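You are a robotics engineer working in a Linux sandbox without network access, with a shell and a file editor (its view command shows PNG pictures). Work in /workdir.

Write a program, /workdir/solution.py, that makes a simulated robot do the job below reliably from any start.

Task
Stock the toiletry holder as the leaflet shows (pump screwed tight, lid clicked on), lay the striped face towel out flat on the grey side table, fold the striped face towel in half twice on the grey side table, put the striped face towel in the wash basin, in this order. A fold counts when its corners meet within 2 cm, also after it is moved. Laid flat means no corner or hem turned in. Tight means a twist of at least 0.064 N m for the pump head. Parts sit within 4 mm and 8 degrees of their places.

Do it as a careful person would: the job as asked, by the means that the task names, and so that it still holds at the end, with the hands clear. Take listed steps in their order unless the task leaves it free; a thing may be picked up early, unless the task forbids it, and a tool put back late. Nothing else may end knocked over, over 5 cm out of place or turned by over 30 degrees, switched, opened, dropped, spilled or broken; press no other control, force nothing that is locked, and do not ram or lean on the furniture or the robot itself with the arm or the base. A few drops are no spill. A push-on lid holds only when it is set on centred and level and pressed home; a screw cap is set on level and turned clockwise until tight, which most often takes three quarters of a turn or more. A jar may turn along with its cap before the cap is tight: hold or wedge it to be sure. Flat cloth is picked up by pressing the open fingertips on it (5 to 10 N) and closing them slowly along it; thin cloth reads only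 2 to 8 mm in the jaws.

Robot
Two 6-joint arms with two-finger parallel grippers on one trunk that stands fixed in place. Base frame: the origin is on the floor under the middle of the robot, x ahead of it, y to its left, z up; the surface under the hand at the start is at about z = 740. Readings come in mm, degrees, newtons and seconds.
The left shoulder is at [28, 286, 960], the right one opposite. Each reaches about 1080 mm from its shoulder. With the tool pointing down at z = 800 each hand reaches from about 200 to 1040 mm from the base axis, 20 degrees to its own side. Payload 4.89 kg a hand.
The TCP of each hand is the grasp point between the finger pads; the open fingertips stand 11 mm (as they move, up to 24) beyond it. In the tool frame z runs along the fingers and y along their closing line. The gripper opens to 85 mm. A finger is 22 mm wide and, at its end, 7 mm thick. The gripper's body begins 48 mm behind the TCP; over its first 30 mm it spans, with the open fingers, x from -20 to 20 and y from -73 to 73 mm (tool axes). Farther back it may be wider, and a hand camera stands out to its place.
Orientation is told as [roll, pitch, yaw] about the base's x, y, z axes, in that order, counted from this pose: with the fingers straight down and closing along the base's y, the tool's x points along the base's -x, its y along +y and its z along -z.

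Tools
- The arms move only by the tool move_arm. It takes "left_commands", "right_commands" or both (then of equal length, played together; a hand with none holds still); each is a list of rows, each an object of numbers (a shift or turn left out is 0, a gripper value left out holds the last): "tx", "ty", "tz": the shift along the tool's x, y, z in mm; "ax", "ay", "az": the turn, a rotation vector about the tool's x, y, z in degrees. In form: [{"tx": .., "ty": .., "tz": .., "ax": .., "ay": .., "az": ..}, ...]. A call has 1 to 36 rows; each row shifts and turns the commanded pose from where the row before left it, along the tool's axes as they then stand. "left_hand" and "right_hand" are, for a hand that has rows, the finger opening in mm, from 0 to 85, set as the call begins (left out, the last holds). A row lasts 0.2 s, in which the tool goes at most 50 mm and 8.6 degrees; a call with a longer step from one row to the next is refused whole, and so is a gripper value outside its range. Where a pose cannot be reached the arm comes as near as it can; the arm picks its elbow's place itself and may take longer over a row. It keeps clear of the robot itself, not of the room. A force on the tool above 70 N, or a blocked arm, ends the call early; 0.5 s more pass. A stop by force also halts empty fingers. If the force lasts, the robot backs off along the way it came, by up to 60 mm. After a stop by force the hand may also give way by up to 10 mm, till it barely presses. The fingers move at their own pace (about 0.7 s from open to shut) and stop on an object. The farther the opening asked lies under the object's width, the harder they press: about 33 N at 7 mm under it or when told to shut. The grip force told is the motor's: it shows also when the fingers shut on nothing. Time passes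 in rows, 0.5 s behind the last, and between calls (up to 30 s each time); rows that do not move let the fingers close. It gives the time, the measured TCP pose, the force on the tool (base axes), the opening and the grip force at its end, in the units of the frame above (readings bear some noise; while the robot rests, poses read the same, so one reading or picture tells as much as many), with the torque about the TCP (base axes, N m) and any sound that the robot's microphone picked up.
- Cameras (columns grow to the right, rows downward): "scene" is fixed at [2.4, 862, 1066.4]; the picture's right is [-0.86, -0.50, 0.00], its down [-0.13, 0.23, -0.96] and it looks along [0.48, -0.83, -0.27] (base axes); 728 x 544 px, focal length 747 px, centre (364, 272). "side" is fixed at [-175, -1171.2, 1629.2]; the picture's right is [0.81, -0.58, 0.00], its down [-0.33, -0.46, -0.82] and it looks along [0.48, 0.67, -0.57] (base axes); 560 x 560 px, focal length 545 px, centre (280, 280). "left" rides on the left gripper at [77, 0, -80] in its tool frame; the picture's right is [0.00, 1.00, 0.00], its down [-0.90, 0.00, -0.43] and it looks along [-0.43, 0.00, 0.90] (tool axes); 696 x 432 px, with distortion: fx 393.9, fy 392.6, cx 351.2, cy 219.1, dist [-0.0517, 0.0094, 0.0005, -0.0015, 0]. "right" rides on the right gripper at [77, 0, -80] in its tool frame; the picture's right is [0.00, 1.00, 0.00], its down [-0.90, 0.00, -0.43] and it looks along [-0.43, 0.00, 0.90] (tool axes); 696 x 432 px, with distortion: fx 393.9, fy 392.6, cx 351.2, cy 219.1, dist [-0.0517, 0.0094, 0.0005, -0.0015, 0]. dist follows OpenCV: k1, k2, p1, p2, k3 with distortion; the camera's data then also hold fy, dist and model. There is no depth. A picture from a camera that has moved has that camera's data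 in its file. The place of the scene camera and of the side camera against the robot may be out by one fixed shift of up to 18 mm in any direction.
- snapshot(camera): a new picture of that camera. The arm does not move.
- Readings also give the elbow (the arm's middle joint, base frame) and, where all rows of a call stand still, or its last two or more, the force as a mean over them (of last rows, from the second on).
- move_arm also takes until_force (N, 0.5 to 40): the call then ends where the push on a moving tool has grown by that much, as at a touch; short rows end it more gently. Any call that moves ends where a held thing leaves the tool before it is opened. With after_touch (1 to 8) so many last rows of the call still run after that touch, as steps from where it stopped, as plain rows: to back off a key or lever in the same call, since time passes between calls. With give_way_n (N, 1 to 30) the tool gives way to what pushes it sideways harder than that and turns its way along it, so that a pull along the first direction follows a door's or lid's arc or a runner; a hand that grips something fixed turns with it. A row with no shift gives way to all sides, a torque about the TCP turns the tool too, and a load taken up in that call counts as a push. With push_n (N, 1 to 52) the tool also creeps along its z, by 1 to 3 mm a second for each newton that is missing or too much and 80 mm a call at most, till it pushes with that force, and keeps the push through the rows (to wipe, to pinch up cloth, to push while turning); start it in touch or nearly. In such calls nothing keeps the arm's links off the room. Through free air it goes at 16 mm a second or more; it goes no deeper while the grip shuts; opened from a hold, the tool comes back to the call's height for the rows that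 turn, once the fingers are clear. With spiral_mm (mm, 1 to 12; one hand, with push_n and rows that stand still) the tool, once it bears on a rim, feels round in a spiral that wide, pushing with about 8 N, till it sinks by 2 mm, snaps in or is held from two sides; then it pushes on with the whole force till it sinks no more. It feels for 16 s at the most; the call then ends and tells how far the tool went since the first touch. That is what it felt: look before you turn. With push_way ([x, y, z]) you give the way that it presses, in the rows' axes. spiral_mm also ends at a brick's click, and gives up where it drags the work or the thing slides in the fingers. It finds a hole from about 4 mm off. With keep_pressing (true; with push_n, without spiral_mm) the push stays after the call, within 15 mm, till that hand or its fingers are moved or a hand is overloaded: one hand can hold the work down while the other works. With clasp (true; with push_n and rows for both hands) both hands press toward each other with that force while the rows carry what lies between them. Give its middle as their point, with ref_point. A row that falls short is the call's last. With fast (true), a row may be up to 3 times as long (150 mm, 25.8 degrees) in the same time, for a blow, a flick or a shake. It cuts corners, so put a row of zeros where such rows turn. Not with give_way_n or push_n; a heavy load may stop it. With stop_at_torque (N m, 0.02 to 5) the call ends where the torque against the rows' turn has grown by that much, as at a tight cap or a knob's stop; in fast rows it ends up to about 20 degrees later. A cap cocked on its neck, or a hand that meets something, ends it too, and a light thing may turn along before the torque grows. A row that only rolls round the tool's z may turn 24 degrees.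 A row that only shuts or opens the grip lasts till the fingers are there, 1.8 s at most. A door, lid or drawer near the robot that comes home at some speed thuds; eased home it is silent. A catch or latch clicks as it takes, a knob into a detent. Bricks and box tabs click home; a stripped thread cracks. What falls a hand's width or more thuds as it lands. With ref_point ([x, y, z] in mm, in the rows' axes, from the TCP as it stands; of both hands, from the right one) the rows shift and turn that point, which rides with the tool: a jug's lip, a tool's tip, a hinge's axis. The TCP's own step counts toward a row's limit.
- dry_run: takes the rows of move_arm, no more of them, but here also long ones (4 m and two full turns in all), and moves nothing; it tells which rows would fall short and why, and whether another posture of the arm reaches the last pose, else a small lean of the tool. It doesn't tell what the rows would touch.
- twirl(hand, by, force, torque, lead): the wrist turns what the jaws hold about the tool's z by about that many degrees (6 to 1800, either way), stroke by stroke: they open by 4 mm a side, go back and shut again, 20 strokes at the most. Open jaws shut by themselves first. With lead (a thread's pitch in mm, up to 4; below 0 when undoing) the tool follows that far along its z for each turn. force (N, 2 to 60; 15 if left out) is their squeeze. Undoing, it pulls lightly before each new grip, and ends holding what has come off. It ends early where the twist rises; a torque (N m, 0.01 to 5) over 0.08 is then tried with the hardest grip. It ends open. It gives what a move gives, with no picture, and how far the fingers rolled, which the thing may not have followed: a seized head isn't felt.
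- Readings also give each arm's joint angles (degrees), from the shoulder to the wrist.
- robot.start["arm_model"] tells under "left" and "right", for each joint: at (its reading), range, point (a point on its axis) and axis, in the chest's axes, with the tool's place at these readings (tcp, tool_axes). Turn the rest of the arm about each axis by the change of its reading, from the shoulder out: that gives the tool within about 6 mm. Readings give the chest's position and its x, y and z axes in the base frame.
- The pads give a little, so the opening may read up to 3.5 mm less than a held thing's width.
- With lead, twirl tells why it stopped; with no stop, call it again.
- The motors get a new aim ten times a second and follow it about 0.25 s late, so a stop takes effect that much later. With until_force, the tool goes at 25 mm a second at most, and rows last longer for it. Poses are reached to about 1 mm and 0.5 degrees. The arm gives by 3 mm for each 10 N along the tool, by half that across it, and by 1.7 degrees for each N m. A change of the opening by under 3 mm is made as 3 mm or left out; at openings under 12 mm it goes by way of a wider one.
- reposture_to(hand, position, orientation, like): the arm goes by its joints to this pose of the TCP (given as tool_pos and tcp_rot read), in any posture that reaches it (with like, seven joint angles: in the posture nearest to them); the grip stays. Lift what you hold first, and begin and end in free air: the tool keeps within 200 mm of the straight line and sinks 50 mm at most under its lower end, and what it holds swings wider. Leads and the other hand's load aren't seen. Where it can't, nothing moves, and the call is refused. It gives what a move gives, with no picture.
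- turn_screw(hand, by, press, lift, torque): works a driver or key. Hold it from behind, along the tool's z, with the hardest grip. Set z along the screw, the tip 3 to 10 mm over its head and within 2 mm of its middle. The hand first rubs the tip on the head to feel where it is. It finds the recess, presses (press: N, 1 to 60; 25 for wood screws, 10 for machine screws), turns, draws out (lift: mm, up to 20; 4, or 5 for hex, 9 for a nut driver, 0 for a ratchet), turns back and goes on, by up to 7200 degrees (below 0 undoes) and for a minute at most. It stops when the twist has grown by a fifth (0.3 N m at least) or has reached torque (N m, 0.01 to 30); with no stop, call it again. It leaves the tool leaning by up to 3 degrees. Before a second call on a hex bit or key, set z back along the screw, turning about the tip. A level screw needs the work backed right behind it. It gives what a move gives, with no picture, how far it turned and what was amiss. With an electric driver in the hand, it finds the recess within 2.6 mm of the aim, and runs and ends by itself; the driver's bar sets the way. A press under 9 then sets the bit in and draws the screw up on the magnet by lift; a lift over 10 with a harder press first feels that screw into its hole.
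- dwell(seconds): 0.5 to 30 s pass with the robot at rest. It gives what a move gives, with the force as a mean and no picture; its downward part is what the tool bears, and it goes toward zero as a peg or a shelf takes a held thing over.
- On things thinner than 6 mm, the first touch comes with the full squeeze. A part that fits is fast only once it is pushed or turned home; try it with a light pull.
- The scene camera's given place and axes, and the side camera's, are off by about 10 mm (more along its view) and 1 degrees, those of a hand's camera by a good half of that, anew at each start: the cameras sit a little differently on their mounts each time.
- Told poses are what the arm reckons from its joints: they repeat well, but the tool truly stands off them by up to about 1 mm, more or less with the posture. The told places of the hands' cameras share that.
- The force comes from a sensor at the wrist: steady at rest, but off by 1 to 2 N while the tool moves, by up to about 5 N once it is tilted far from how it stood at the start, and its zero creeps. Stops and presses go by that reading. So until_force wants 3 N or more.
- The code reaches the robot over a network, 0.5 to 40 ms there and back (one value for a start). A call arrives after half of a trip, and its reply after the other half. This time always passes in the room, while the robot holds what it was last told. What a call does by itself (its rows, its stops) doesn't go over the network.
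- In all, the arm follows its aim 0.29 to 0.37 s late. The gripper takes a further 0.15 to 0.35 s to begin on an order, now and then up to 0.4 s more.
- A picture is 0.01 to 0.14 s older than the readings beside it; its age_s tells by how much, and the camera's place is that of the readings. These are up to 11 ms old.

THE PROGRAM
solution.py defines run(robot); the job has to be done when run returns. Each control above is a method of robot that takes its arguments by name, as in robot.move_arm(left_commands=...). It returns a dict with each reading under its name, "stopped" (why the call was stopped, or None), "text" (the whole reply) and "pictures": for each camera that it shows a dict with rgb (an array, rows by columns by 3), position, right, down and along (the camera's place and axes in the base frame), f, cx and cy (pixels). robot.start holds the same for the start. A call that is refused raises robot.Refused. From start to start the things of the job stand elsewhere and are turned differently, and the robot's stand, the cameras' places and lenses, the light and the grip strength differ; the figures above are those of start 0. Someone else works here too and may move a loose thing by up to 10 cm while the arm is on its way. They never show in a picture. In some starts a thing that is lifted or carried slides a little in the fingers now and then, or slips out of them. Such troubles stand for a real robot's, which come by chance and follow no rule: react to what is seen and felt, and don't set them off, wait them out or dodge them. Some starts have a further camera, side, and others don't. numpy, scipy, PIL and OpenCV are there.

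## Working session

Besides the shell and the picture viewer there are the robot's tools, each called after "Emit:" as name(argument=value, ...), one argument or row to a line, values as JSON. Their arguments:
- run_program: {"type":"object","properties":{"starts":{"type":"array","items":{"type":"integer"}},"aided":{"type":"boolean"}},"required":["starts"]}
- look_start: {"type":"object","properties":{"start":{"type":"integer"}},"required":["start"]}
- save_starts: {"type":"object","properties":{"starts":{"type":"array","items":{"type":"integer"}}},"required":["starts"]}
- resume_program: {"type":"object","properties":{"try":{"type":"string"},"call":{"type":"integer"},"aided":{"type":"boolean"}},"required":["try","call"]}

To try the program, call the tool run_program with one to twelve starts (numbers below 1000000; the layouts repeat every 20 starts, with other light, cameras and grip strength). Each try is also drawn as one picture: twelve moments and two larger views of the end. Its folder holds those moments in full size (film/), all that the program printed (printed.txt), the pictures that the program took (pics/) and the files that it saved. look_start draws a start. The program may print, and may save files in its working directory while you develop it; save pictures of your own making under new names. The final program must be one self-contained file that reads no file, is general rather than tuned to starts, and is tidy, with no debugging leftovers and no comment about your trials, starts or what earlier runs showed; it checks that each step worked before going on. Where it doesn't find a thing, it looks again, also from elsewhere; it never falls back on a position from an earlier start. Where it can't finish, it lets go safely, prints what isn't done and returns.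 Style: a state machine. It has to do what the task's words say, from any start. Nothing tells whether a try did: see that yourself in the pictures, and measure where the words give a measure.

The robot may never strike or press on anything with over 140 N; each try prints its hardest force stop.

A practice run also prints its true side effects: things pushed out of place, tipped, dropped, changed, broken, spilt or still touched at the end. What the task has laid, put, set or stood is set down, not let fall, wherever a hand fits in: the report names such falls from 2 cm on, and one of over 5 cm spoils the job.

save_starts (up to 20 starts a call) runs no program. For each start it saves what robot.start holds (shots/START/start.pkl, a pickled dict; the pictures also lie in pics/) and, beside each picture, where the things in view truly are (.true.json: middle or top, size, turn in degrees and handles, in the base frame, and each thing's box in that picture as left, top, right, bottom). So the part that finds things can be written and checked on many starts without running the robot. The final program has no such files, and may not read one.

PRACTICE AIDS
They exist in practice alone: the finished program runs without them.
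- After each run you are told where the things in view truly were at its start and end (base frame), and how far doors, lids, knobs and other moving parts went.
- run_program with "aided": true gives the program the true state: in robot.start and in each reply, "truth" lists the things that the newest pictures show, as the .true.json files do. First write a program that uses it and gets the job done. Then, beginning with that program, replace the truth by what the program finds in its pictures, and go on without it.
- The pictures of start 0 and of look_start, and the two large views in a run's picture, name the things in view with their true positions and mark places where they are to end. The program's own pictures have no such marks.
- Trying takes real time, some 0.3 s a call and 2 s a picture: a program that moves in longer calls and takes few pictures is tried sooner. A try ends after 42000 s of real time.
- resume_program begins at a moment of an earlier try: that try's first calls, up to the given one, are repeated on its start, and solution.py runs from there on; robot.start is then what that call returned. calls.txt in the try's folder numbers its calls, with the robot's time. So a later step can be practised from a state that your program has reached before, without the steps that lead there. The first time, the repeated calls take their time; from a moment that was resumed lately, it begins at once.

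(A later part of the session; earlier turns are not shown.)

```bash
cd /workdir && cat prog/10_shapes.py prog/20_vision.py
```

```text
# ---------------------------------------------------------------------------------------------
# Shapes: every thing is a union of upright prisms with rounded corners
# ---------------------------------------------------------------------------------------------

def block(length, width, low, high, x=0.0, y=0.0, corner=0.0, wall=0.0, soft=0.0):
    """A prism: hollow if it has a wall, its upper and lower edges rounded by `soft`."""
    return [x, y, (low + high) / 2, length / 2, width / 2, (high - low) / 2, corner, wall, soft]


def drum(diameter, low, high, **more):
    return block(diameter, diameter, low, high, corner=diameter / 2, **more)


def prism_distance(prisms, points):
    """Signed distance of points, given from the prisms' middles."""
    corner, wall, soft = prisms[..., 6], prisms[..., 7], prisms[..., 8]
    over = np.abs(points) - prisms[..., 3:6]

    def outside(a, b, radius):
        a, b = a + radius, b + radius
        return np.hypot(np.maximum(a, 0), np.maximum(b, 0)) + np.minimum(np.maximum(a, b), 0) - radius

    flat = outside(over[..., 0], over[..., 1], corner)
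    flat = np.where(wall > 0, np.abs(flat + wall / 2) - wall / 2, flat)
    return outside(flat, over[..., 2], soft)


def ring(hx, hy, corner, step):
    """Points and outward normals along a rounded rectangle."""
    points, normals = [], []
    for quarter, (half, reach) in enumerate([(hy, hx), (hx, hy)] * 2):
        axes = turn(90 * quarter * Z)[:3, :3]
        straight, count = half - corner, round(2 * (half - corner) / step)
        for k in range(count):
            points.append(axes @ vec(reach, straight * ((2 * k + 1) / count - 1), 0))
            normals.append(axes @ X)
        count = round(math.pi / 2 * corner / step)
        for k in range(count):
            angle = math.pi / 2 * (k + 0.5) / count
            normal = vec(math.cos(angle), math.sin(angle), 0)
            points.append(axes @ (vec(reach - corner, straight, 0) + corner * normal))
            normals.append(axes @ normal)
    return np.reshape(points, (-1, 3)), np.reshape(normals, (-1, 3))


class Shape:
    def __init__(self, *prisms, step=2.5):
        self.prisms = np.array(prisms, float)
        self.step = step
        self.low = (self.prisms[:, :3] - self.prisms[:, 3:6]).min(0)
        self.high = (self.prisms[:, :3] + self.prisms[:, 3:6]).max(0)
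        self.middle = (self.low + self.high) / 2

    def distance(self, points):
        return prism_distance(self.prisms, points[..., None, :] - self.prisms[:, :3]).min(-1)

    def wires(self):
        """Points along all edges: place, direction and the radius of the edge's rounding."""
        rows = []
        for x, y, z, hx, hy, hz, corner, wall, soft in self.prisms:
            for inset in [soft] + [wall] * (1 if wall else 0):
                points, normals = ring(hx - inset, hy - inset, max(corner - inset, 0), self.step)
                for height in (z - hz + soft, z + hz - soft):
                    rows += [(*(p + (x, y, height)), *np.cross(Z, n), soft) for p, n in zip(points, normals)]
            for cx, cy in {(sx * (hx - corner), sy * (hy - corner)) for sx in (-1, 1) for sy in (-1, 1)}:
                for height in np.arange(z - hz + soft + self.step / 2, z + hz - soft, self.step):
                    rows.append((x + cx, y + cy, height, *Z, corner))
        return np.array(rows)

    def outline(self, eye):
        """Points and directions of the edges and silhouettes that an eye may see."""
        points, along, radius = self.wires[:, :3], self.wires[:, 3:6], self.wires[:, 6:]
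        sight = eye - points
        sight -= along * np.sum(sight * along, 1, keepdims=True)
        sine = np.minimum(radius / norm(sight)[:, None], 1)
        sight = unit(sight)
        points = points + radius * sine * sight
        aside = radius * np.sqrt(1 - sine ** 2) * np.cross(along, sight)
        rounded = radius[:, 0] > 0
        points, along = np.vstack([points + aside, (points - aside)[rounded]]), np.vstack([along, along[rounded]])
        outside = self.distance(points) > -0.02
        return points[outside], along[outside]

    @functools.lru_cache(maxsize=None)
    def shell(self, gap, count):
        """Points spread at random, `gap` outside the surface."""
        points = np.random.default_rng(0).uniform(self.low - gap - 1, self.high + gap + 1, (60000, 3))
        return points[np.abs(self.distance(points) - gap) < 0.5][:count]


class Bodies:
    """Shapes at their poses, for tests of sight and of clearance."""

    def __init__(self, placed):
        self.prisms = np.vstack([shape.prisms for shape, _ in placed])
        self.axes = np.array([pose[:3, :3] for shape, pose in placed for _ in shape.prisms])
        self.middles = np.vstack([carry(pose, shape.prisms[:, :3]) for shape, pose in placed])

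    def local(self, points):
        return (points - self.middles[:, None]) @ self.axes

    def gaps(self, points, reach=25.0):
        """How near the points come to each prism; `reach` for all that are farther."""
        local = self.local(points)
        prism, point = np.nonzero(np.all(np.abs(local) < self.prisms[:, None, 3:6] + reach, -1))
        gaps = np.full(len(self.prisms), reach)
        np.minimum.at(gaps, prism, prism_distance(self.prisms[prism], local[prism, point]))
        return gaps

    def hide(self, points, eye):
        """Which of the points the bodies hide from the eye."""
        start = self.local(points)
        way = self.local(eye[None]) - start + 1e-9
        half = self.prisms[:, None, 3:6] - 0.3
        first, second = (-half - start) / way, (half - start) / way
        enter = np.maximum(np.minimum(first, second).max(-1), 0)
        leave = np.minimum(np.maximum(first, second).min(-1), 1)
        prism, point = np.nonzero(enter < leave)
        steps = np.linspace(enter[prism, point], leave[prism, point], 20)[..., None]
        depth = prism_distance(self.prisms[prism], start[prism, point] + steps * way[prism, point])
        hidden = np.zeros(len(points), bool)
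        hidden[point[depth.min(0) < -0.35]] = True
        return hidden


def finger_reach(opening):
    """How far the fingertips stand beyond the TCP: they swing forward as they close."""
    return math.sqrt(57.15 ** 2 - (opening / 2 - 5.3) ** 2) - 32.4


def hand_shape(opening, camera=True):
    tip, half = finger_reach(opening), opening / 2
    prisms = [block(40, 2 * min(half + 61, 73), -78, tip - 74), drum(80, -300, -78)]
    for side in (-1, 1):
        prisms += [block(22, 8, tip - 38, tip, y=side * (half + 4)),
                   block(27, 22, tip - 50, tip - 38, y=side * (half + 12)),
                   block(36, 44, tip - 74, tip - 50, y=side * (half + 14))]
    if camera:
        prisms += [block(50, 46, -112, -68, x=81), block(50, 24, -140, -100, x=55)]
    return Shape(*prisms)


# ---------------------------------------------------------------------------------------------
# Pictures, and fitting shapes to their edges
# ---------------------------------------------------------------------------------------------

OUT_OF_SIGHT = -1.0  # in place of the share of a thing's edges that were found


class View:
    """A hand camera's picture. `mount` is the camera's true pose, in its told axes, from the TCP."""

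    def __init__(self, picture, tool, opening, mount=None):
        self.rgb = np.ascontiguousarray(picture['rgb'], np.uint8)
        self.focal = vec(picture['f'], picture.get('fy', picture['f']))
        self.centre = vec(picture['cx'], picture['cy'])
        self.lens = np.array(picture.get('dist', np.zeros(5)), float)
        self.told = frame(np.transpose([picture[k] for k in ('right', 'down', 'along')]), place_of(tool))
        self.told_place = carry(inverse(self.told), picture['position'])
        self.mount = shift(self.told_place) if mount is None else mount
        self.tool, self.opening = tool, opening
        self.size = vec(*self.rgb.shape[1::-1])

    def balanced(self, gains):
        self.rgb = np.clip(self.rgb * gains, 0, 255).round().astype(np.uint8)
        return self

    @property
    def pose(self):
        return self.told @ self.mount

    @property
    def eye(self):
        return place_of(self.pose)

    def project(self, points):
        local = carry(inverse(self.pose), points)
        x, y = (np.clip(local[..., k] / np.maximum(local[..., 2], 1), -1.5, 1.5) for k in (0, 1))
        k1, k2, p1, p2, k3 = self.lens
        r2 = x * x + y * y
        gain = 1 + r2 * (k1 + r2 * (k2 + r2 * k3))
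        return self.centre + self.focal * np.stack([x * gain + 2 * p1 * x * y + p2 * (r2 + 2 * x * x),
                                                    y * gain + 2 * p2 * x * y + p1 * (r2 + 2 * y * y)], -1)

    def rays(self, pixels):
        """Directions of sight in the camera's axes."""
        matrix = np.array([[self.focal[0], 0, self.centre[0]], [0, self.focal[1], self.centre[1]], Z])
        flat = cv2.undistortPoints(np.asarray(pixels, float).reshape(-1, 1, 2), matrix, self.lens)[:, 0]
        return np.column_stack([flat, np.ones(len(flat))])

    def on_level(self, pixels, height):
        rays = self.rays(pixels) @ self.pose[:3, :3].T
        return self.eye + rays * (height - self.eye[2]) / np.minimum(rays[:, 2:], -1e-3)

    def clear(self):
        """The pixels that the camera's own fingers and the picture's border leave free."""
        mask = np.zeros(self.rgb.shape[:2], np.uint8)
        mask[3:-3, 3:-3] = 1
        signs = np.array(list(itertools.product((-1, 1), repeat=3)))
        for prism in hand_shape(self.opening, camera=False).prisms[2:]:
            corners = self.project(carry(self.tool, prism[:3] + signs * (prism[3:6] + 1.0)))
            cv2.fillConvexPoly(mask, cv2.convexHull(corners.round().astype(np.int32)), 0)
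        return mask

    def blank(self, points):
        """Takes a thing's convex outline out of the free pixels."""
        local = carry(inverse(self.pose), points)
        ahead = points[np.abs(local[:, :2]).max(1) < 1.5 * local[:, 2]]
        if len(ahead) > 2:
            cv2.fillConvexPoly(self.clear, cv2.convexHull(self.project(ahead).round().astype(np.int32)), 0)

    def features(self):
        """The rays to the picture's distinct spots, and the marks by which they are known again."""
        grey, free = cv2.cvtColor(self.rgb, cv2.COLOR_RGB2GRAY), cv2.erode(self.clear, np.ones((15, 15)))
        spots, marks = cv2.SIFT_create(1500, contrastThreshold=0.02).detectAndCompute(grey, free)
        return self.rays(np.array([spot.pt for spot in spots]) - 0.25), marks

    def slopes(self):
        image = cv2.GaussianBlur(self.rgb.astype(np.float32), (0, 0), 0.6)
        return [cv2.Scharr(image, cv2.CV_32F, *order, scale=1 / 32) for order in ((1, 0), (0, 1))]

    @staticmethod
    def read(image, pixels):
        """The image's values at any array of pixels; zero outside."""
        flat = pixels.reshape(-1, 2).astype(np.float32)
        grid = np.vstack([flat, np.zeros((256 - len(flat) % 256, 2), np.float32)]).reshape(-1, 256, 2)
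        values = cv2.remap(image, grid, None, cv2.INTER_LINEAR)
        return values.reshape(-1, *image.shape[2:])[:len(flat)].reshape(pixels.shape[:-1] + image.shape[2:])

    def edges_near(self, pixels, normals, span):
        """Offsets and strengths (0 to 1) of the edges that cross each pixel's normal."""
        offsets = np.arange(-span - 1, span + 1.5)
        line = pixels[:, None] + offsets[:, None] * normals[:, None]
        gx, gy = (self.read(slope, line) for slope in self.slopes)
        nx, ny = normals[:, 0, None, None], normals[:, 1, None, None]
        across, along = norm(gx * nx + gy * ny), norm(gy * nx - gx * ny)
        before, peak, after = across[:, :-2], across[:, 1:-1], across[:, 2:]
        contrast = np.maximum(peak - 1.5 * along[:, 1:-1], 0) * (peak > before) * (peak >= after)
        between = 0.5 * (after - before) / np.maximum(2 * peak - before - after, 1e-3)
        return offsets[1:-1] + np.clip(between, -0.5, 0.5), contrast ** 2 / (contrast ** 2 + 8.0 ** 2)


def calibrate(views):
    """Finds the camera's true mount: the rays to a feature seen in two pictures have to meet."""
    features = [view.features for view in views]
    matches = np.array([(i, j, *features[i][0][best.queryIdx], *features[j][0][best.trainIdx])
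                        for i, j in itertools.combinations(range(len(views)), 2)
                        for best, second in cv2.BFMatcher().knnMatch(features[i][1], features[j][1], k=2)
                        if best.distance < 0.7 * second.distance])
    told = np.array([view.told for view in views])
    slack = vec(0.5, 0.5, 0.5, 5, 5, 5)  # how far a camera tends to be turned and shifted on its mount

    def mount(values):
        return shift(views[0].told_place + values[3:]) @ turn(values[:3])

    def meeting(values):
        """By how many pixels the rays of each match miss each other, and how far ahead they meet."""
        first, second = ((told @ mount(values))[matches[:, k].astype(int)] for k in (0, 1))
        a = np.einsum('nij,nj->ni', first[:, :3, :3], matches[:, 2:5])
        b = np.einsum('nij,nj->ni', second[:, :3, :3], matches[:, 5:8])
        base, normal = second[:, :3, 3] - first[:, :3, 3], np.cross(a, b)
        levers = np.array([np.cross(base, a), np.cross(base, b)])
        return (views[0].focal[0] * np.sum(normal * base, 1) / (np.hypot(*norm(levers)) + 1e-9),
                np.sum(levers * normal, -1).min(0) / (norm(normal) ** 2 + 1e-9))

    def refine(values):
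        for scale in (3, 1, 0.5):
            result = least_squares(lambda v: np.append(meeting(v)[0], 0.4 * v / slack), values, loss='cauchy', f_scale=scale)
            values = result.x
        return result

    misses, depths = meeting(np.zeros(6))
    matches = matches[(np.abs(misses) < 30) & (depths > 150)]
    starts = np.random.default_rng(0).normal(0, slack, (5, 6))
    return mount(min(map(refine, starts), key=lambda result: result.cost).x)


def share_of(result):
    return result[1]


def edge_samples(shape, pose, view, bodies, span):
    """For the shape's visible edges: how they move in the picture with its pose, and the edges found."""
    points, along = shape.outline(carry(inverse(pose), view.eye))
    points, along = carry(pose, points), along @ pose[:3, :3].T
    seen = View.read(view.clear, view.project(points)) > 0
    seen[seen] = ~bodies.hide(points[seen], view.eye)
    points, along = points[seen], along[seen]
    pixels = view.project(points)
    tangents = unit(view.project(points + along) - pixels)
    normals = np.column_stack([-tangents[:, 1], tangents[:, 0]])
    moves = np.column_stack([np.sum((view.project(points + axis) - pixels) * normals, 1) for axis in (X, Y, Z)])
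    turns = np.radians(np.cross(points - carry(pose, shape.middle), moves))
    return (np.hstack([turns, moves]), *view.edges_near(pixels, normals, span))


def fit(shape, pose, views, others=(), spans=(8, 4, 2), give=(20, 20, 20, 30, 30, 30), axes=np.eye(3)):
    """Moves a shape onto the pictures' edges; returns its pose and the share of its edges found.

    `give` is how far it is expected to turn about and shift along `axes`.
    """
    both = np.kron(np.eye(2), axes)
    stiffness = both @ np.diag(4.0 / np.square(give)) @ both.T
    moved, share = np.zeros(6), 0.0
    for span in spans:
        bodies = Bodies([(shape, pose), *others])
        samples = [edge_samples(shape, pose, view, bodies, span) for view in views]
        effect, offsets, strengths = (np.vstack(rows) for rows in zip(*samples))
        if len(effect) < 15:
            return pose, OUT_OF_SIGHT
        step = np.zeros(6)
        for blur in np.geomspace(span / 2, max(span / 5, 0.6), 10):
            votes = strengths * np.exp(-0.5 * ((offsets - (effect @ step)[:, None]) / blur) ** 2)
            total = votes.sum(1) + 0.2
            weight = votes.sum(1) / total / blur ** 2
            pull = (votes * offsets).sum(1) / total / blur ** 2
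            step = np.linalg.solve(effect.T @ (weight[:, None] * effect) + stiffness,
                                   effect.T @ pull - stiffness @ moved)
        share = votes.max(1).mean()
        moved += step
        pose = shift(step[3:]) @ turn(step[:3], carry(pose, shape.middle)) @ pose
    return pose, share
```

```bash
cd /workdir && cat prog/25_parts.py prog/35_cloth.py prog/40_robot.py
```

```text
# ---------------------------------------------------------------------------------------------
# The things of the job, and finding them
# ---------------------------------------------------------------------------------------------

TABLE_TOP = 740.0
BOARD_TOP = 746.0
FRAME_TOP = 761.0  # where a part lies that has come down on the holder

SHAPES = {
    'holder': Shape(block(220, 96, 0, 8), block(47.2, 47.2, 8, 35, x=-80, wall=2.7),
                    block(59, 87, 8, 14, x=-5, wall=2.5), drum(55, 8, 29.7, x=74, wall=2.5), step=3.5),
    'bottle': Shape(block(39.5, 39.5, 0, 69.5, corner=3.4, soft=3.4), drum(20.8, 69.5, 82.6, wall=2.5), step=2),
    'pump': Shape(drum(5.4, -33, 14), drum(29, 0, 18, wall=2.5), drum(28, 14, 18), drum(8.5, 18, 26.5),
                  drum(18, 26.5, 35.5), block(7.5, 21.7, 28, 34.5, y=-10.85), step=1.5),
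    'dish': Shape(block(52, 80, 0, 18, wall=3), block(46, 74, 0, 12)),
    'soap': Shape(block(42, 68, 0, 22, corner=6.5, soft=6.5), step=2),
    'beaker': Shape(drum(47.3, 0, 70.2, wall=3), drum(41.2, 0, 3)),
    'lid': Shape(drum(54.7, 0, 10.8), drum(14, 10.8, 30.2, soft=2.4), drum(4.5, 29, 30.3), step=2),
    'stand': Shape(drum(42, 0, 4), drum(17.8, 4, 49.5, wall=3.2), step=2),
    'leaflet': Shape(block(80, 470, -20, 290, x=36)),
    'board': Shape(block(320, 240, -6, 0), step=8),
    'basin': Shape(block(320, 210, 0, 50, corner=30, wall=3), step=6),
}

NOZZLE = Shape(block(7.5, 12, 28, 34.5, y=-15.7), step=1.5)

# Ranges of hue (0 to 180), saturation and brightness, in the order in which the things are sought.
COLOURS = {
    'holder': [((55, 25, 70), (92, 165, 255))],
    'beaker': [((96, 90, 30), (120, 255, 255))],
    'soap': [((140, 14, 150), (180, 150, 255)), ((0, 30, 120), (6, 150, 255))],
    'lid': [((5, 140, 130), (26, 255, 255))],
    'dish': [((0, 0, 180), (180, 45, 255))],
    'bottle': [((13, 35, 125), (40, 110, 255)), ((13, 20, 170), (40, 35, 255)), ((0, 0, 215), (180, 30, 255))],
    'pump': [((0, 0, 180), (180, 45, 255)), ((0, 10, 150), (25, 65, 255))],
}

# The least share of a thing's edges that has to be found in a survey.
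LEAST_SHARE = {'holder': 0.3, 'bottle': 0.38, 'pump': 0.24, 'dish': 0.35, 'soap': 0.42, 'beaker': 0.35, 'lid': 0.38}

# The tilts at which a thing can come to rest.
RESTING_TILTS = {'holder': (0,), 'beaker': (0, 0, 12, 90), 'soap': (0,), 'lid': (0, 12), 'dish': (0,),
                 'bottle': (0, 0, 15, 35, 90), 'pump': (0, 90, 107, 160)}

# Turns after which a thing looks much the same.
LOOKALIKES = {'holder': [turn(180 * Z)], 'pump': [turn(180 * Y, about=9 * Z)]}


def colour_mask(view, ranges):
    hsv = cv2.cvtColor(cv2.GaussianBlur(view.rgb, (0, 0), 0.8), cv2.COLOR_RGB2HSV)
    mask = np.max([cv2.inRange(hsv, low, high) for low, high in ranges], 0)
    return cv2.morphologyEx(mask, cv2.MORPH_CLOSE, np.ones((7, 7))) > 0


class Finder:
    """Finds things near a place from several views: first by their colour, then by their edges."""

    CELL = 3.0

    def __init__(self, views, centre, reach):
        self.views = views
        self.corner = vec(centre[0] - reach, centre[1] - reach, TABLE_TOP - 6)
        counts = (int(2 * reach / self.CELL),) * 2 + (48,)
        self.points = (self.corner + self.CELL * np.moveaxis(np.indices(counts), 0, -1)).astype(np.float32)
        self.pixels = []
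        for view in views:
            column, row = np.moveaxis(np.clip(view.project(self.points).round(), 0, view.size - 1), -1, 0)
            self.pixels.append((row * view.size[0] + column).astype(np.int32))
        self.seen = sum(view.clear.ravel()[pixels] for view, pixels in zip(views, self.pixels))

    def votes(self, name, others, floor):
        """For each cell, how well the views agree that it has the thing's colour."""
        hits = sum((colour_mask(view, COLOURS[name]) * view.clear).ravel()[pixels]
                   for view, pixels in zip(self.views, self.pixels))
        votes = (hits / np.maximum(self.seen, 2).astype(np.float32)) ** 2
        likely = np.nonzero(votes > 0.1)
        for shape, pose in others:
            local = carry(inverse(pose), self.points[likely])
            inside = np.all((local > shape.low - (2, 2, 12)) & (local < shape.high + (2, 2, 12)), 1)
            if floor > BOARD_TOP and shape.high[2] < 40:
                inside[inside] = shape.distance(local[inside]) < 2
            votes[tuple(index[inside] for index in likely)] = 0
        return votes

    def blobs(self, shape, votes, floor):
        """Places where a patch of about the shape's size has its colour."""
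        size = np.mean(shape.high[:2] - shape.low[:2]) / self.CELL
        low = int((floor - self.corner[2]) / self.CELL)
        flat = cv2.GaussianBlur(votes[:, :, low:low + 3 + int(0.6 * shape.high[2] / self.CELL)].mean(2), (0, 0), size / 4)
        lead = flat - cv2.GaussianBlur(flat, (0, 0), size * 0.7)
        peaks = np.argwhere((lead == cv2.dilate(lead, np.ones((int(size / 2) * 2 + 1,) * 2))) & (lead > 0.02))
        return [self.points[i, j, low] for i, j in sorted(peaks, key=lambda peak: -lead[tuple(peak)])[:7]]

    def guesses(self, name, votes, blob):
        """Poses near a blob that put the thing's surface on its colour and its surroundings off it."""
        shape, random = SHAPES[name], np.random.default_rng(1)
        skin, halo = shape.shell(-0.5, 110) - shape.middle, shape.shell(9, 70) - shape.middle

        def merit(turns, middles):
            points = np.vstack([skin, halo]) @ turns.transpose(0, 2, 1) + middles[:, None]
            cells = np.clip(((points - self.corner) / self.CELL + 0.5).astype(int), 0, np.array(votes.shape) - 1)
            found = votes[cells[..., 0], cells[..., 1], cells[..., 2]]
            foot = points[:, :len(skin), 2].min(1)
            return (found[:, :len(skin)].mean(1) - 0.7 * found[:, len(skin):].mean(1)
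                    - 0.03 * np.maximum(TABLE_TOP - foot, 0) - 0.01 * np.maximum(foot - blob[2] - 3, 0))

        angles = random.uniform(0, 360, (1200 * len(RESTING_TILTS[name]), 3))
        angles[:, 1] = random.choice(RESTING_TILTS[name], len(angles))
        turns = Rotation.from_euler('ZYZ', angles, degrees=True).as_matrix()
        middles = blob + random.normal(0, norm(shape.high - shape.low) / 9, (len(angles), 3))
        middles[:, 2] = blob[2] - (turns[:, 2] @ skin.T).min(1)
        merits = merit(turns, middles)
        best = np.argsort(-merits)[:40]
        turns, middles, merits = turns[best], middles[best], merits[best]
        sway = vec(1, 1, 1) if max(RESTING_TILTS[name]) > 20 else vec(0.2, 0.2, 1)
        for size in np.geomspace(6, 1, 70):
            nudges = Rotation.from_rotvec(random.normal(0, 1.5 * size, (len(best), 3)) * sway, degrees=True)
            new_turns, new_middles = nudges.as_matrix() @ turns, middles + random.normal(0, size / 2, middles.shape)
            new_merits = merit(new_turns, new_middles)
            gain = new_merits > merits
            turns[gain], middles[gain], merits[gain] = new_turns[gain], new_middles[gain], new_merits[gain]
        guesses = []
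        for k in np.argsort(-merits):
            pose = frame(turns[k], middles[k]) @ shift(-shape.middle)
            if len(guesses) < 6 and all(shape.distance(carry(inverse(other) @ pose, skin + shape.middle)).max() > 5
                                        for _, other in guesses):
                guesses.append((merits[k], pose))
        return guesses

    def find(self, name, others, floor=BOARD_TOP):
        """The pose of a thing that rests at about that level, and the share of its edges that were found."""
        shape, votes = SHAPES[name], self.votes(name, others, floor)
        best, best_share = None, 0.0
        guesses = [self.guesses(name, votes, blob) for blob in self.blobs(shape, votes, floor)]
        for merit, guess in sorted(itertools.chain(*guesses), key=lambda guess: -guess[0]):
            if best_share > 0.52 or merit < 0.15:
                break
            for flip in [np.eye(4), *LOOKALIKES.get(name, ())]:
                pose, share = fit(shape, guess @ flip, self.views, others, spans=(12, 6, 3, 2))
                in_sight = sum(View.read(view.clear, view.project(carry(pose, shape.middle))) for view in self.views)
                if share > best_share and in_sight > 1 and carry(pose, shape.shell(0, 200))[:, 2].min() > TABLE_TOP - 8:
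                    best, best_share = pose, share
        if best is None:
            return None, 0.0
        if name == 'pump':
            best = turn_nozzle(best, self.views, others)
        starts = [best]
        if best_share < 0.52:
            level = frame(turn(heading(best[:3, 0]) * Z)[:3, :3], carry(best, shape.middle)) @ shift(-shape.middle)
            starts += [shift(height * Z) @ pose for pose in (best, level) for height in (-9, -6, -3, 0, 4)]
        return max((fit(shape, start, self.views, others, spans=(4, 2, 2)) for start in starts), key=share_of)


def turn_nozzle(pump, views, others):
    """The pump's pose, rolled about its axis to where the pictures show its nozzle."""
    def support(pose):
        bodies, total = Bodies([(SHAPES['pump'], pose), *others]), 0.0
        for view in views:
            _, offsets, strengths = edge_samples(NOZZLE, pose, view, bodies, 3)
            total += np.sum((strengths * np.exp(-0.5 * (offsets / 1.5) ** 2)).max(1) - 0.35)
        return total

    return max((pump @ turn(roll * Z) for roll in range(0, 360, 8)), key=support)



# ---------------------------------------------------------------------------------------------
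# The towel's outline
# ---------------------------------------------------------------------------------------------

TOWEL_LENGTH, TOWEL_WIDTH = 418.0, 278.0
CLOTH_TOP, FOLDED_TOP, PACKET_TOP = TABLE_TOP + 3, TABLE_TOP + 10, TABLE_TOP + 16
FOLDED_SIZE, PACKET_SIZE = (141, 421), (147, 202)  # the yellow outline, folded once and twice
STRIPE_NOTCH = 7.0  # how far the outline dips in at the end of a white stripe

# A point of the outline, the direction into the cloth, and whether it is a corner that lies flat and free.
Tip = collections.namedtuple('Tip', 'place inward plain')


def yellowness(view):
    red, green, blue = np.moveaxis(cv2.GaussianBlur(view.rgb.astype(np.float32), (0, 0), 0.7), 2, 0)
    return np.clip(((green - blue) / (red + 20) - 0.24) * 8 + 0.5, 0, 1) * (red > 0.9 * green)


def disc(diameter):
    return cv2.getStructuringElement(cv2.MORPH_ELLIPSE, (diameter, diameter))


def across(direction):
    return np.cross(Z, direction)


def bridged(mask, gap):
    """The mask with its gaps closed, the contour of its largest piece, and the area of that piece's hull."""
    mask = cv2.morphologyEx(np.pad(mask, 40), cv2.MORPH_CLOSE, disc(gap))[40:-40, 40:-40]
    contours, _ = cv2.findContours(mask, cv2.RETR_EXTERNAL, cv2.CHAIN_APPROX_NONE)
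    contour = max(contours, key=cv2.contourArea, default=np.zeros((1, 1, 2), np.int32))
    return mask, contour, cv2.contourArea(cv2.convexHull(contour))


class Loop:
    """A closed line: points a millimetre apart, anticlockwise."""

    def __init__(self, points):
        closed = np.vstack([points, points[:1]])
        run = np.cumsum(norm(closed - np.vstack([points[:1], points])))
        even = np.column_stack([np.interp(np.arange(0, run[-1] + 0.5), run, axis) for axis in closed.T])
        self.points = gaussian_filter1d(even, 1.5, axis=0, mode='wrap')

    def stretch(self, index, first, last):
        return self.points[np.arange(index + first, index + last) % len(self.points)]

    def nearest(self, point):
        return int(norm((self.points - point)[:, :2]).argmin())

    def wedge(self, index, reach):
        """The direction inward at a point, and the angle that the line makes there."""
        before, after = (unit(self.stretch(index, *ends).mean(0) - self.points[index])
                         for ends in ((-reach, -8), (8, reach)))
        inward = unit(across(after - before))
        return inward, angle_between(before, inward) + angle_between(after, inward)

    def corner(self, index):
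        """Where the straight stretches before and after a point meet."""
        sides = [self.stretch(index, *ends)[:, :2] for ends in ((-40, -7), (7, 40))]
        normals = np.array([np.linalg.svd(side - side.mean(0))[2][1] for side in sides])
        levels = [normal @ side.mean(0) for normal, side in zip(normals, sides)]
        pull = 1e-3 * np.eye(2)
        place = np.linalg.solve(normals.T @ normals + pull, normals.T @ levels + pull @ self.points[index, :2])
        return vec(*place, self.points[index, 2])


class Outline(Loop):
    """The towel's outline on a level plane. It is `whole` if the pictures show all of it."""

    def __init__(self, views, area, height):
        origin, size = vec(*area[0], 0), np.subtract(*area[::-1]).astype(int)
        cells = np.moveaxis(np.indices((*size, 1)), 0, -1)[:, :, 0]
        share = map_of(views, height, yellowness, (origin + cells).astype(np.float32))
        yellow = cv2.morphologyEx((share > 0.65).astype(np.uint8), cv2.MORPH_OPEN, disc(3))
        mask, contour, extent = bridged(yellow, 61)
        finer = bridged(yellow, 35)
        if height == CLOTH_TOP and finer[2] > extent - 150:
            mask, contour, _ = finer

        def placed(line):
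            return origin + np.column_stack([line[:, 0, 1], line[:, 0, 0], np.full(len(line), height)])

        super().__init__(placed(contour))
        self.hull = Loop(placed(contour[np.sort(cv2.convexHull(contour, returnPoints=False)[:, 0])]))
        unseen = cv2.dilate(np.isnan(share).astype(np.uint8), disc(7))
        self.area = cv2.contourArea(contour)
        self.whole = self.area > 8000 and not unseen[contour[:, 0, 1], contour[:, 0, 0]].any()
        self.middle, self.views = (self.points.min(0) + self.points.max(0)) / 2, views
        depth = cv2.distanceTransform(mask, cv2.DIST_L2, 3)
        self.core = origin + (*np.unravel_index(depth.argmax(), depth.shape), height)

    def tip(self, point):
        index = self.nearest(point)
        (inward, angle), corner = self.wedge(index, 30), self.corner(index)
        rays = np.array([turn(way * Z)[:3, :3] @ inward for way in range(-39, 40, 3)])
        fan = corner + 7 * inward + np.arange(32)[:, None, None] * rays
        yellow, shades = (map_of(self.views, 0, feature, fan) for feature in (yellowness, brightness))
        plain = abs(angle - 98) < 18 and norm(corner - self.points[index]) < 6 and yellow.min() > 0.8 and np.ptp(shades) < 0.7
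        return Tip(corner if plain else self.points[index], inward, bool(plain))

    def tips(self):
        """The places where the outline stands out sharply."""
        angles = np.array([self.hull.wedge(index, 22)[1] for index in range(len(self.hull.points))])
        sharpest = (angles == minimum_filter1d(angles, 41, mode='wrap')) & (angles < 145)
        return [self.tip(point) for point in self.hull.points[sharpest]]

    def corners(self):
        """The corners of a four-sided outline: near left, near right, far right, far left."""
        slant = (cv2.minAreaRect(self.points[:, :2].astype(np.float32))[2] + 45) % 90 - 45
        return np.array([self.corner(int((self.points @ turn((slant + way) * Z)[:3, 0]).argmax()))
                         for way in (135, -135, -45, 45)])

    def size(self):
        return sorted(cv2.minAreaRect(self.points[:, :2].astype(np.float32))[1])

    def measures(self, size, slack):
        """Whether the outline is a rectangle of about that size."""
        fitting = np.all(np.abs(np.subtract(self.size(), size)) < slack)
        return self.whole and fitting and self.area > 0.83 * np.prod(self.size())

    def unevenness(self):
        """How far the outline strays from that of the towel lying flat, at the most."""
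        ideal = ring(TOWEL_WIDTH / 2, TOWEL_LENGTH / 2, 0, 1)[0]
        corners = self.corners()
        pose = shift(corners.mean(0)) @ turn(heading(corners[2:].sum(0) - corners[:2].sum(0)) * Z)
        beyond = (np.abs(carry(inverse(pose), self.points)[:, :2]) - (TOWEL_WIDTH / 2, TOWEL_LENGTH / 2)).max(1)
        missed = norm(carry(pose, ideal)[::2, None] - self.hull.points).min(1)
        return max(beyond.max(), -beyond.min() - STRIPE_NOTCH, missed.max())

# ---------------------------------------------------------------------------------------------
# The robot
# ---------------------------------------------------------------------------------------------

HANDS = ('left', 'right')
STILL = {'tx': 0.0}
WRIST_RADIUS = 58.0


class Setback(Exception):
    """A step did not go as planned."""


class Arm:
    """The kinematics of an arm in its usual posture, with the elbow and the wrist up."""

    def __init__(self, model, chest, tool):
        real = norm(np.array(model['axis'])) > 0.5
        self.rest, self.range = np.array(model['at'])[real], np.array(model['range'])[real]
        self.points = carry(chest, model['point'])[real]
        self.axes = unit(np.array(model['axis'])[real] @ chest[:3, :3].T)
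        self.tool = tool

    def forward(self, angles):
        """The tool's pose, and a point on each joint's axis and its direction."""
        pose, points, axes = np.eye(4), [], []
        for point, axis, angle in zip(self.points, self.axes, angles - self.rest):
            points.append(carry(pose, point))
            axes.append(pose[:3, :3] @ axis)
            pose = pose @ turn(axis * angle, point)
        return pose @ self.tool, np.array(points), np.array(axes)

    def solve(self, goal):
        """The joint angles for a pose of the tool, whatever their ranges; None if the arm is too short."""
        angles = self.rest.copy()
        angles[-1] -= heading(self.tool[:3, :3].T @ goal[:3, 0] + self.tool[:3, :3].T @ np.cross(goal[:3, 1], -Z))
        for _ in range(25):
            pose, points, axes = self.forward(angles)
            twist = cv2.Rodrigues(goal[:3, :3] @ pose[:3, :3].T)[0][:, 0]
            miss = np.concatenate([place_of(goal) - place_of(pose), 200 * twist])
            if norm(miss) < 0.5:
                angles[-1] = wrapped(angles[-1])
                return angles
            effect = np.vstack([np.cross(axes, place_of(pose) - points).T, 200 * axes.T])
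            step = np.degrees(np.linalg.solve(effect.T @ effect + 50 * np.eye(6), effect.T @ miss))
            angles += step * min(1, 25 / np.abs(step).max())
        return None

    def strain(self, pose):
        """A cost that grows toward the limits of the arm; infinite beyond them."""
        angles = self.solve(pose)
        if angles is None:
            return math.inf
        room = np.minimum(angles - self.range[:, 0], self.range[:, 1] - angles)
        elbow, wrist, hand = angles[2:5]
        near_trunk = np.any(norm(carry(pose, [(0, 0, -242), (85, 0, -90)])[:, :2]) < (260, 220))
        near_shoulder = elbow > 157.5 or elbow > 128 and wrist < 112 - (157.5 - elbow) * 0.8
        if room.min() < 3 or elbow < 12 or not 18 < hand < 162 or near_trunk or near_shoulder:
            return math.inf
        return np.sum(np.maximum(1 - room / 15, 0)) + max(30 - elbow, 0) / 10 + ((hand - 90) / 60) ** 4

    def wrist_gap(self, bodies, pose):
        """How near the wrist and the forearm come to the bodies; 25 if they stay farther off."""
        angles = self.solve(pose)
        if angles is None:
            return 25.0
        elbow, *wrist = self.forward(angles)[1][2:]
        line = [wrist[0] + 150 * unit(elbow - wrist[0]), *wrist]
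        points = np.vstack([np.linspace(first, last, 6) for first, last in zip(line, line[1:])])
        return bodies.gaps(points, WRIST_RADIUS + 25).min() - WRIST_RADIUS

    def sweep(self, start, goal, count):
        """Poses along the straight line, turned the way that keeps the wrist within its range."""
        first, last = self.solve(start), self.solve(goal)
        poses = []
        for part in np.linspace(0, 1, count + 1)[1:-1]:
            if first is None or last is None:
                axes = (start @ turn(part * turn_between(start, goal)))[:3, :3]
            else:
                axes = self.forward(first + part * (last - first))[0][:3, :3]
            poses.append(frame(axes, place_of(start) + part * (place_of(goal) - place_of(start))))
        return poses + [goal]


class Hands:
    """Moves the hands through poses, and keeps the last readings."""

    def __init__(self, robot):
        self.robot, self.readings = robot, dict(robot.start)
        chest = frame(np.transpose(robot.start['chest axes']), robot.start['chest position'])
        self.arms = {hand: Arm(robot.start['arm_model'][hand], chest, self.pose(hand)) for hand in HANDS}
        self.mounts, self.gains = dict.fromkeys(HANDS), dict.fromkeys(HANDS, 1.0)
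        self.albums = {hand: [] for hand in HANDS}
        self.sounds = ''

    def pose(self, hand='left'):
        axes = Rotation.from_euler('xyz', self.readings[hand + '_tcp_rot'], degrees=True).as_matrix()
        return frame(axes, self.readings[hand + '_tool_pos']) @ turn(180 * Y)

    def width(self, hand='left'):
        return self.readings[hand + '_grip_width']

    def force(self, hand='left'):
        return np.array(self.readings[hand + '_ft_force'], float)

    def moment(self, hand='left'):
        return np.array(self.readings[hand + '_moment'], float)

    def wrist(self, hand='left'):
        return self.readings[hand + '_joint angles'][-1]

    def holders(self):
        """The hands that have something in their jaws."""
        return [hand for hand in HANDS if self.width(hand) > 1 and self.readings[hand + '_grip_force'] > 1]

    def send(self, rows, opening=None, **options):
        """Plays each hand's rows; returns why they were stopped, or None."""
        if opening is not None:
            options.update({hand + '_hand': float(np.clip(opening, 0, 85)) for hand in rows})
        for first in range(0, len(next(iter(rows.values()))), 36):
            commands = {hand + '_commands': steps[first:first + 36] for hand, steps in rows.items()}
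            reply = self.robot.move_arm(**commands, **options)
            self.readings.update(reply)
            self.sounds += str(reply.get('heard', ''))
            if reply['stopped'] or 'out of reach' in reply['text']:
                return reply['stopped'] or 'out of reach'
        return None

    def follow(self, ways, step=45.0, twist=8.0, rest=0, **options):
        """Takes each hand through its poses, in rows of at most `step` mm and `twist` degrees."""
        now, rows = {hand: self.pose(hand) for hand in ways}, {hand: [] for hand in ways}
        for goals in zip(*ways.values()):
            legs = {hand: (place_of(goal) - place_of(now[hand]), turn_between(now[hand], goal))
                    for hand, goal in zip(ways, goals)}
            count = math.ceil(max(max(norm(way) / step, norm(spin) / twist, 1) for way, spin in legs.values()))
            for hand, (way, spin) in legs.items():
                for _ in range(count):
                    move = now[hand][:3, :3].T @ way / count
                    rows[hand].append(dict(zip(('tx', 'ty', 'tz', 'ax', 'ay', 'az'), map(float, (*move, *spin / count)))))
                    now[hand] = now[hand] @ shift(move) @ turn(spin / count)
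        return self.send({hand: steps + [STILL] * rest for hand, steps in rows.items()}, **options)

    def go(self, *poses, hand='left', **options):
        return self.follow({hand: poses}, **options)

    def grip(self, opening, hand='left'):
        self.send({hand: [STILL]}, opening)
        return self.width(hand)

    def arrived(self, pose, hand='left'):
        now = self.pose(hand)
        return norm(place_of(now) - place_of(pose)) < 5 and norm(turn_between(now, pose)) < 3

    def snapshot(self, hand='left'):
        picture = self.robot.snapshot(camera=hand)['pictures'][hand]
        return View(picture, self.pose(hand), self.width(hand), self.mounts[hand]).balanced(self.gains[hand])

    def calibrate(self, hand, views):
        """Sets a camera's white balance, and improves its known mount until that rests on a dozen pictures."""
        if not self.albums[hand]:
            self.gains[hand] = white_balance(views)
            views = [view.balanced(self.gains[hand]) for view in views]
        if len(self.albums[hand]) < 12:
            self.albums[hand] += views
            self.mounts[hand] = calibrate(self.albums[hand])
            for view in views:
                view.mount = self.mounts[hand]


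def viewpoint(target, distance, yaw, pitch):
    """The tool's pose from which its camera sees the target a little above the picture's middle."""
    axes = tool_pose((0, 0, 0), yaw, pitch)[:3, :3]
    return frame(axes, target - axes @ (vec(77, 0, -80) + distance * vec(-0.29, 0, 0.957)))
```

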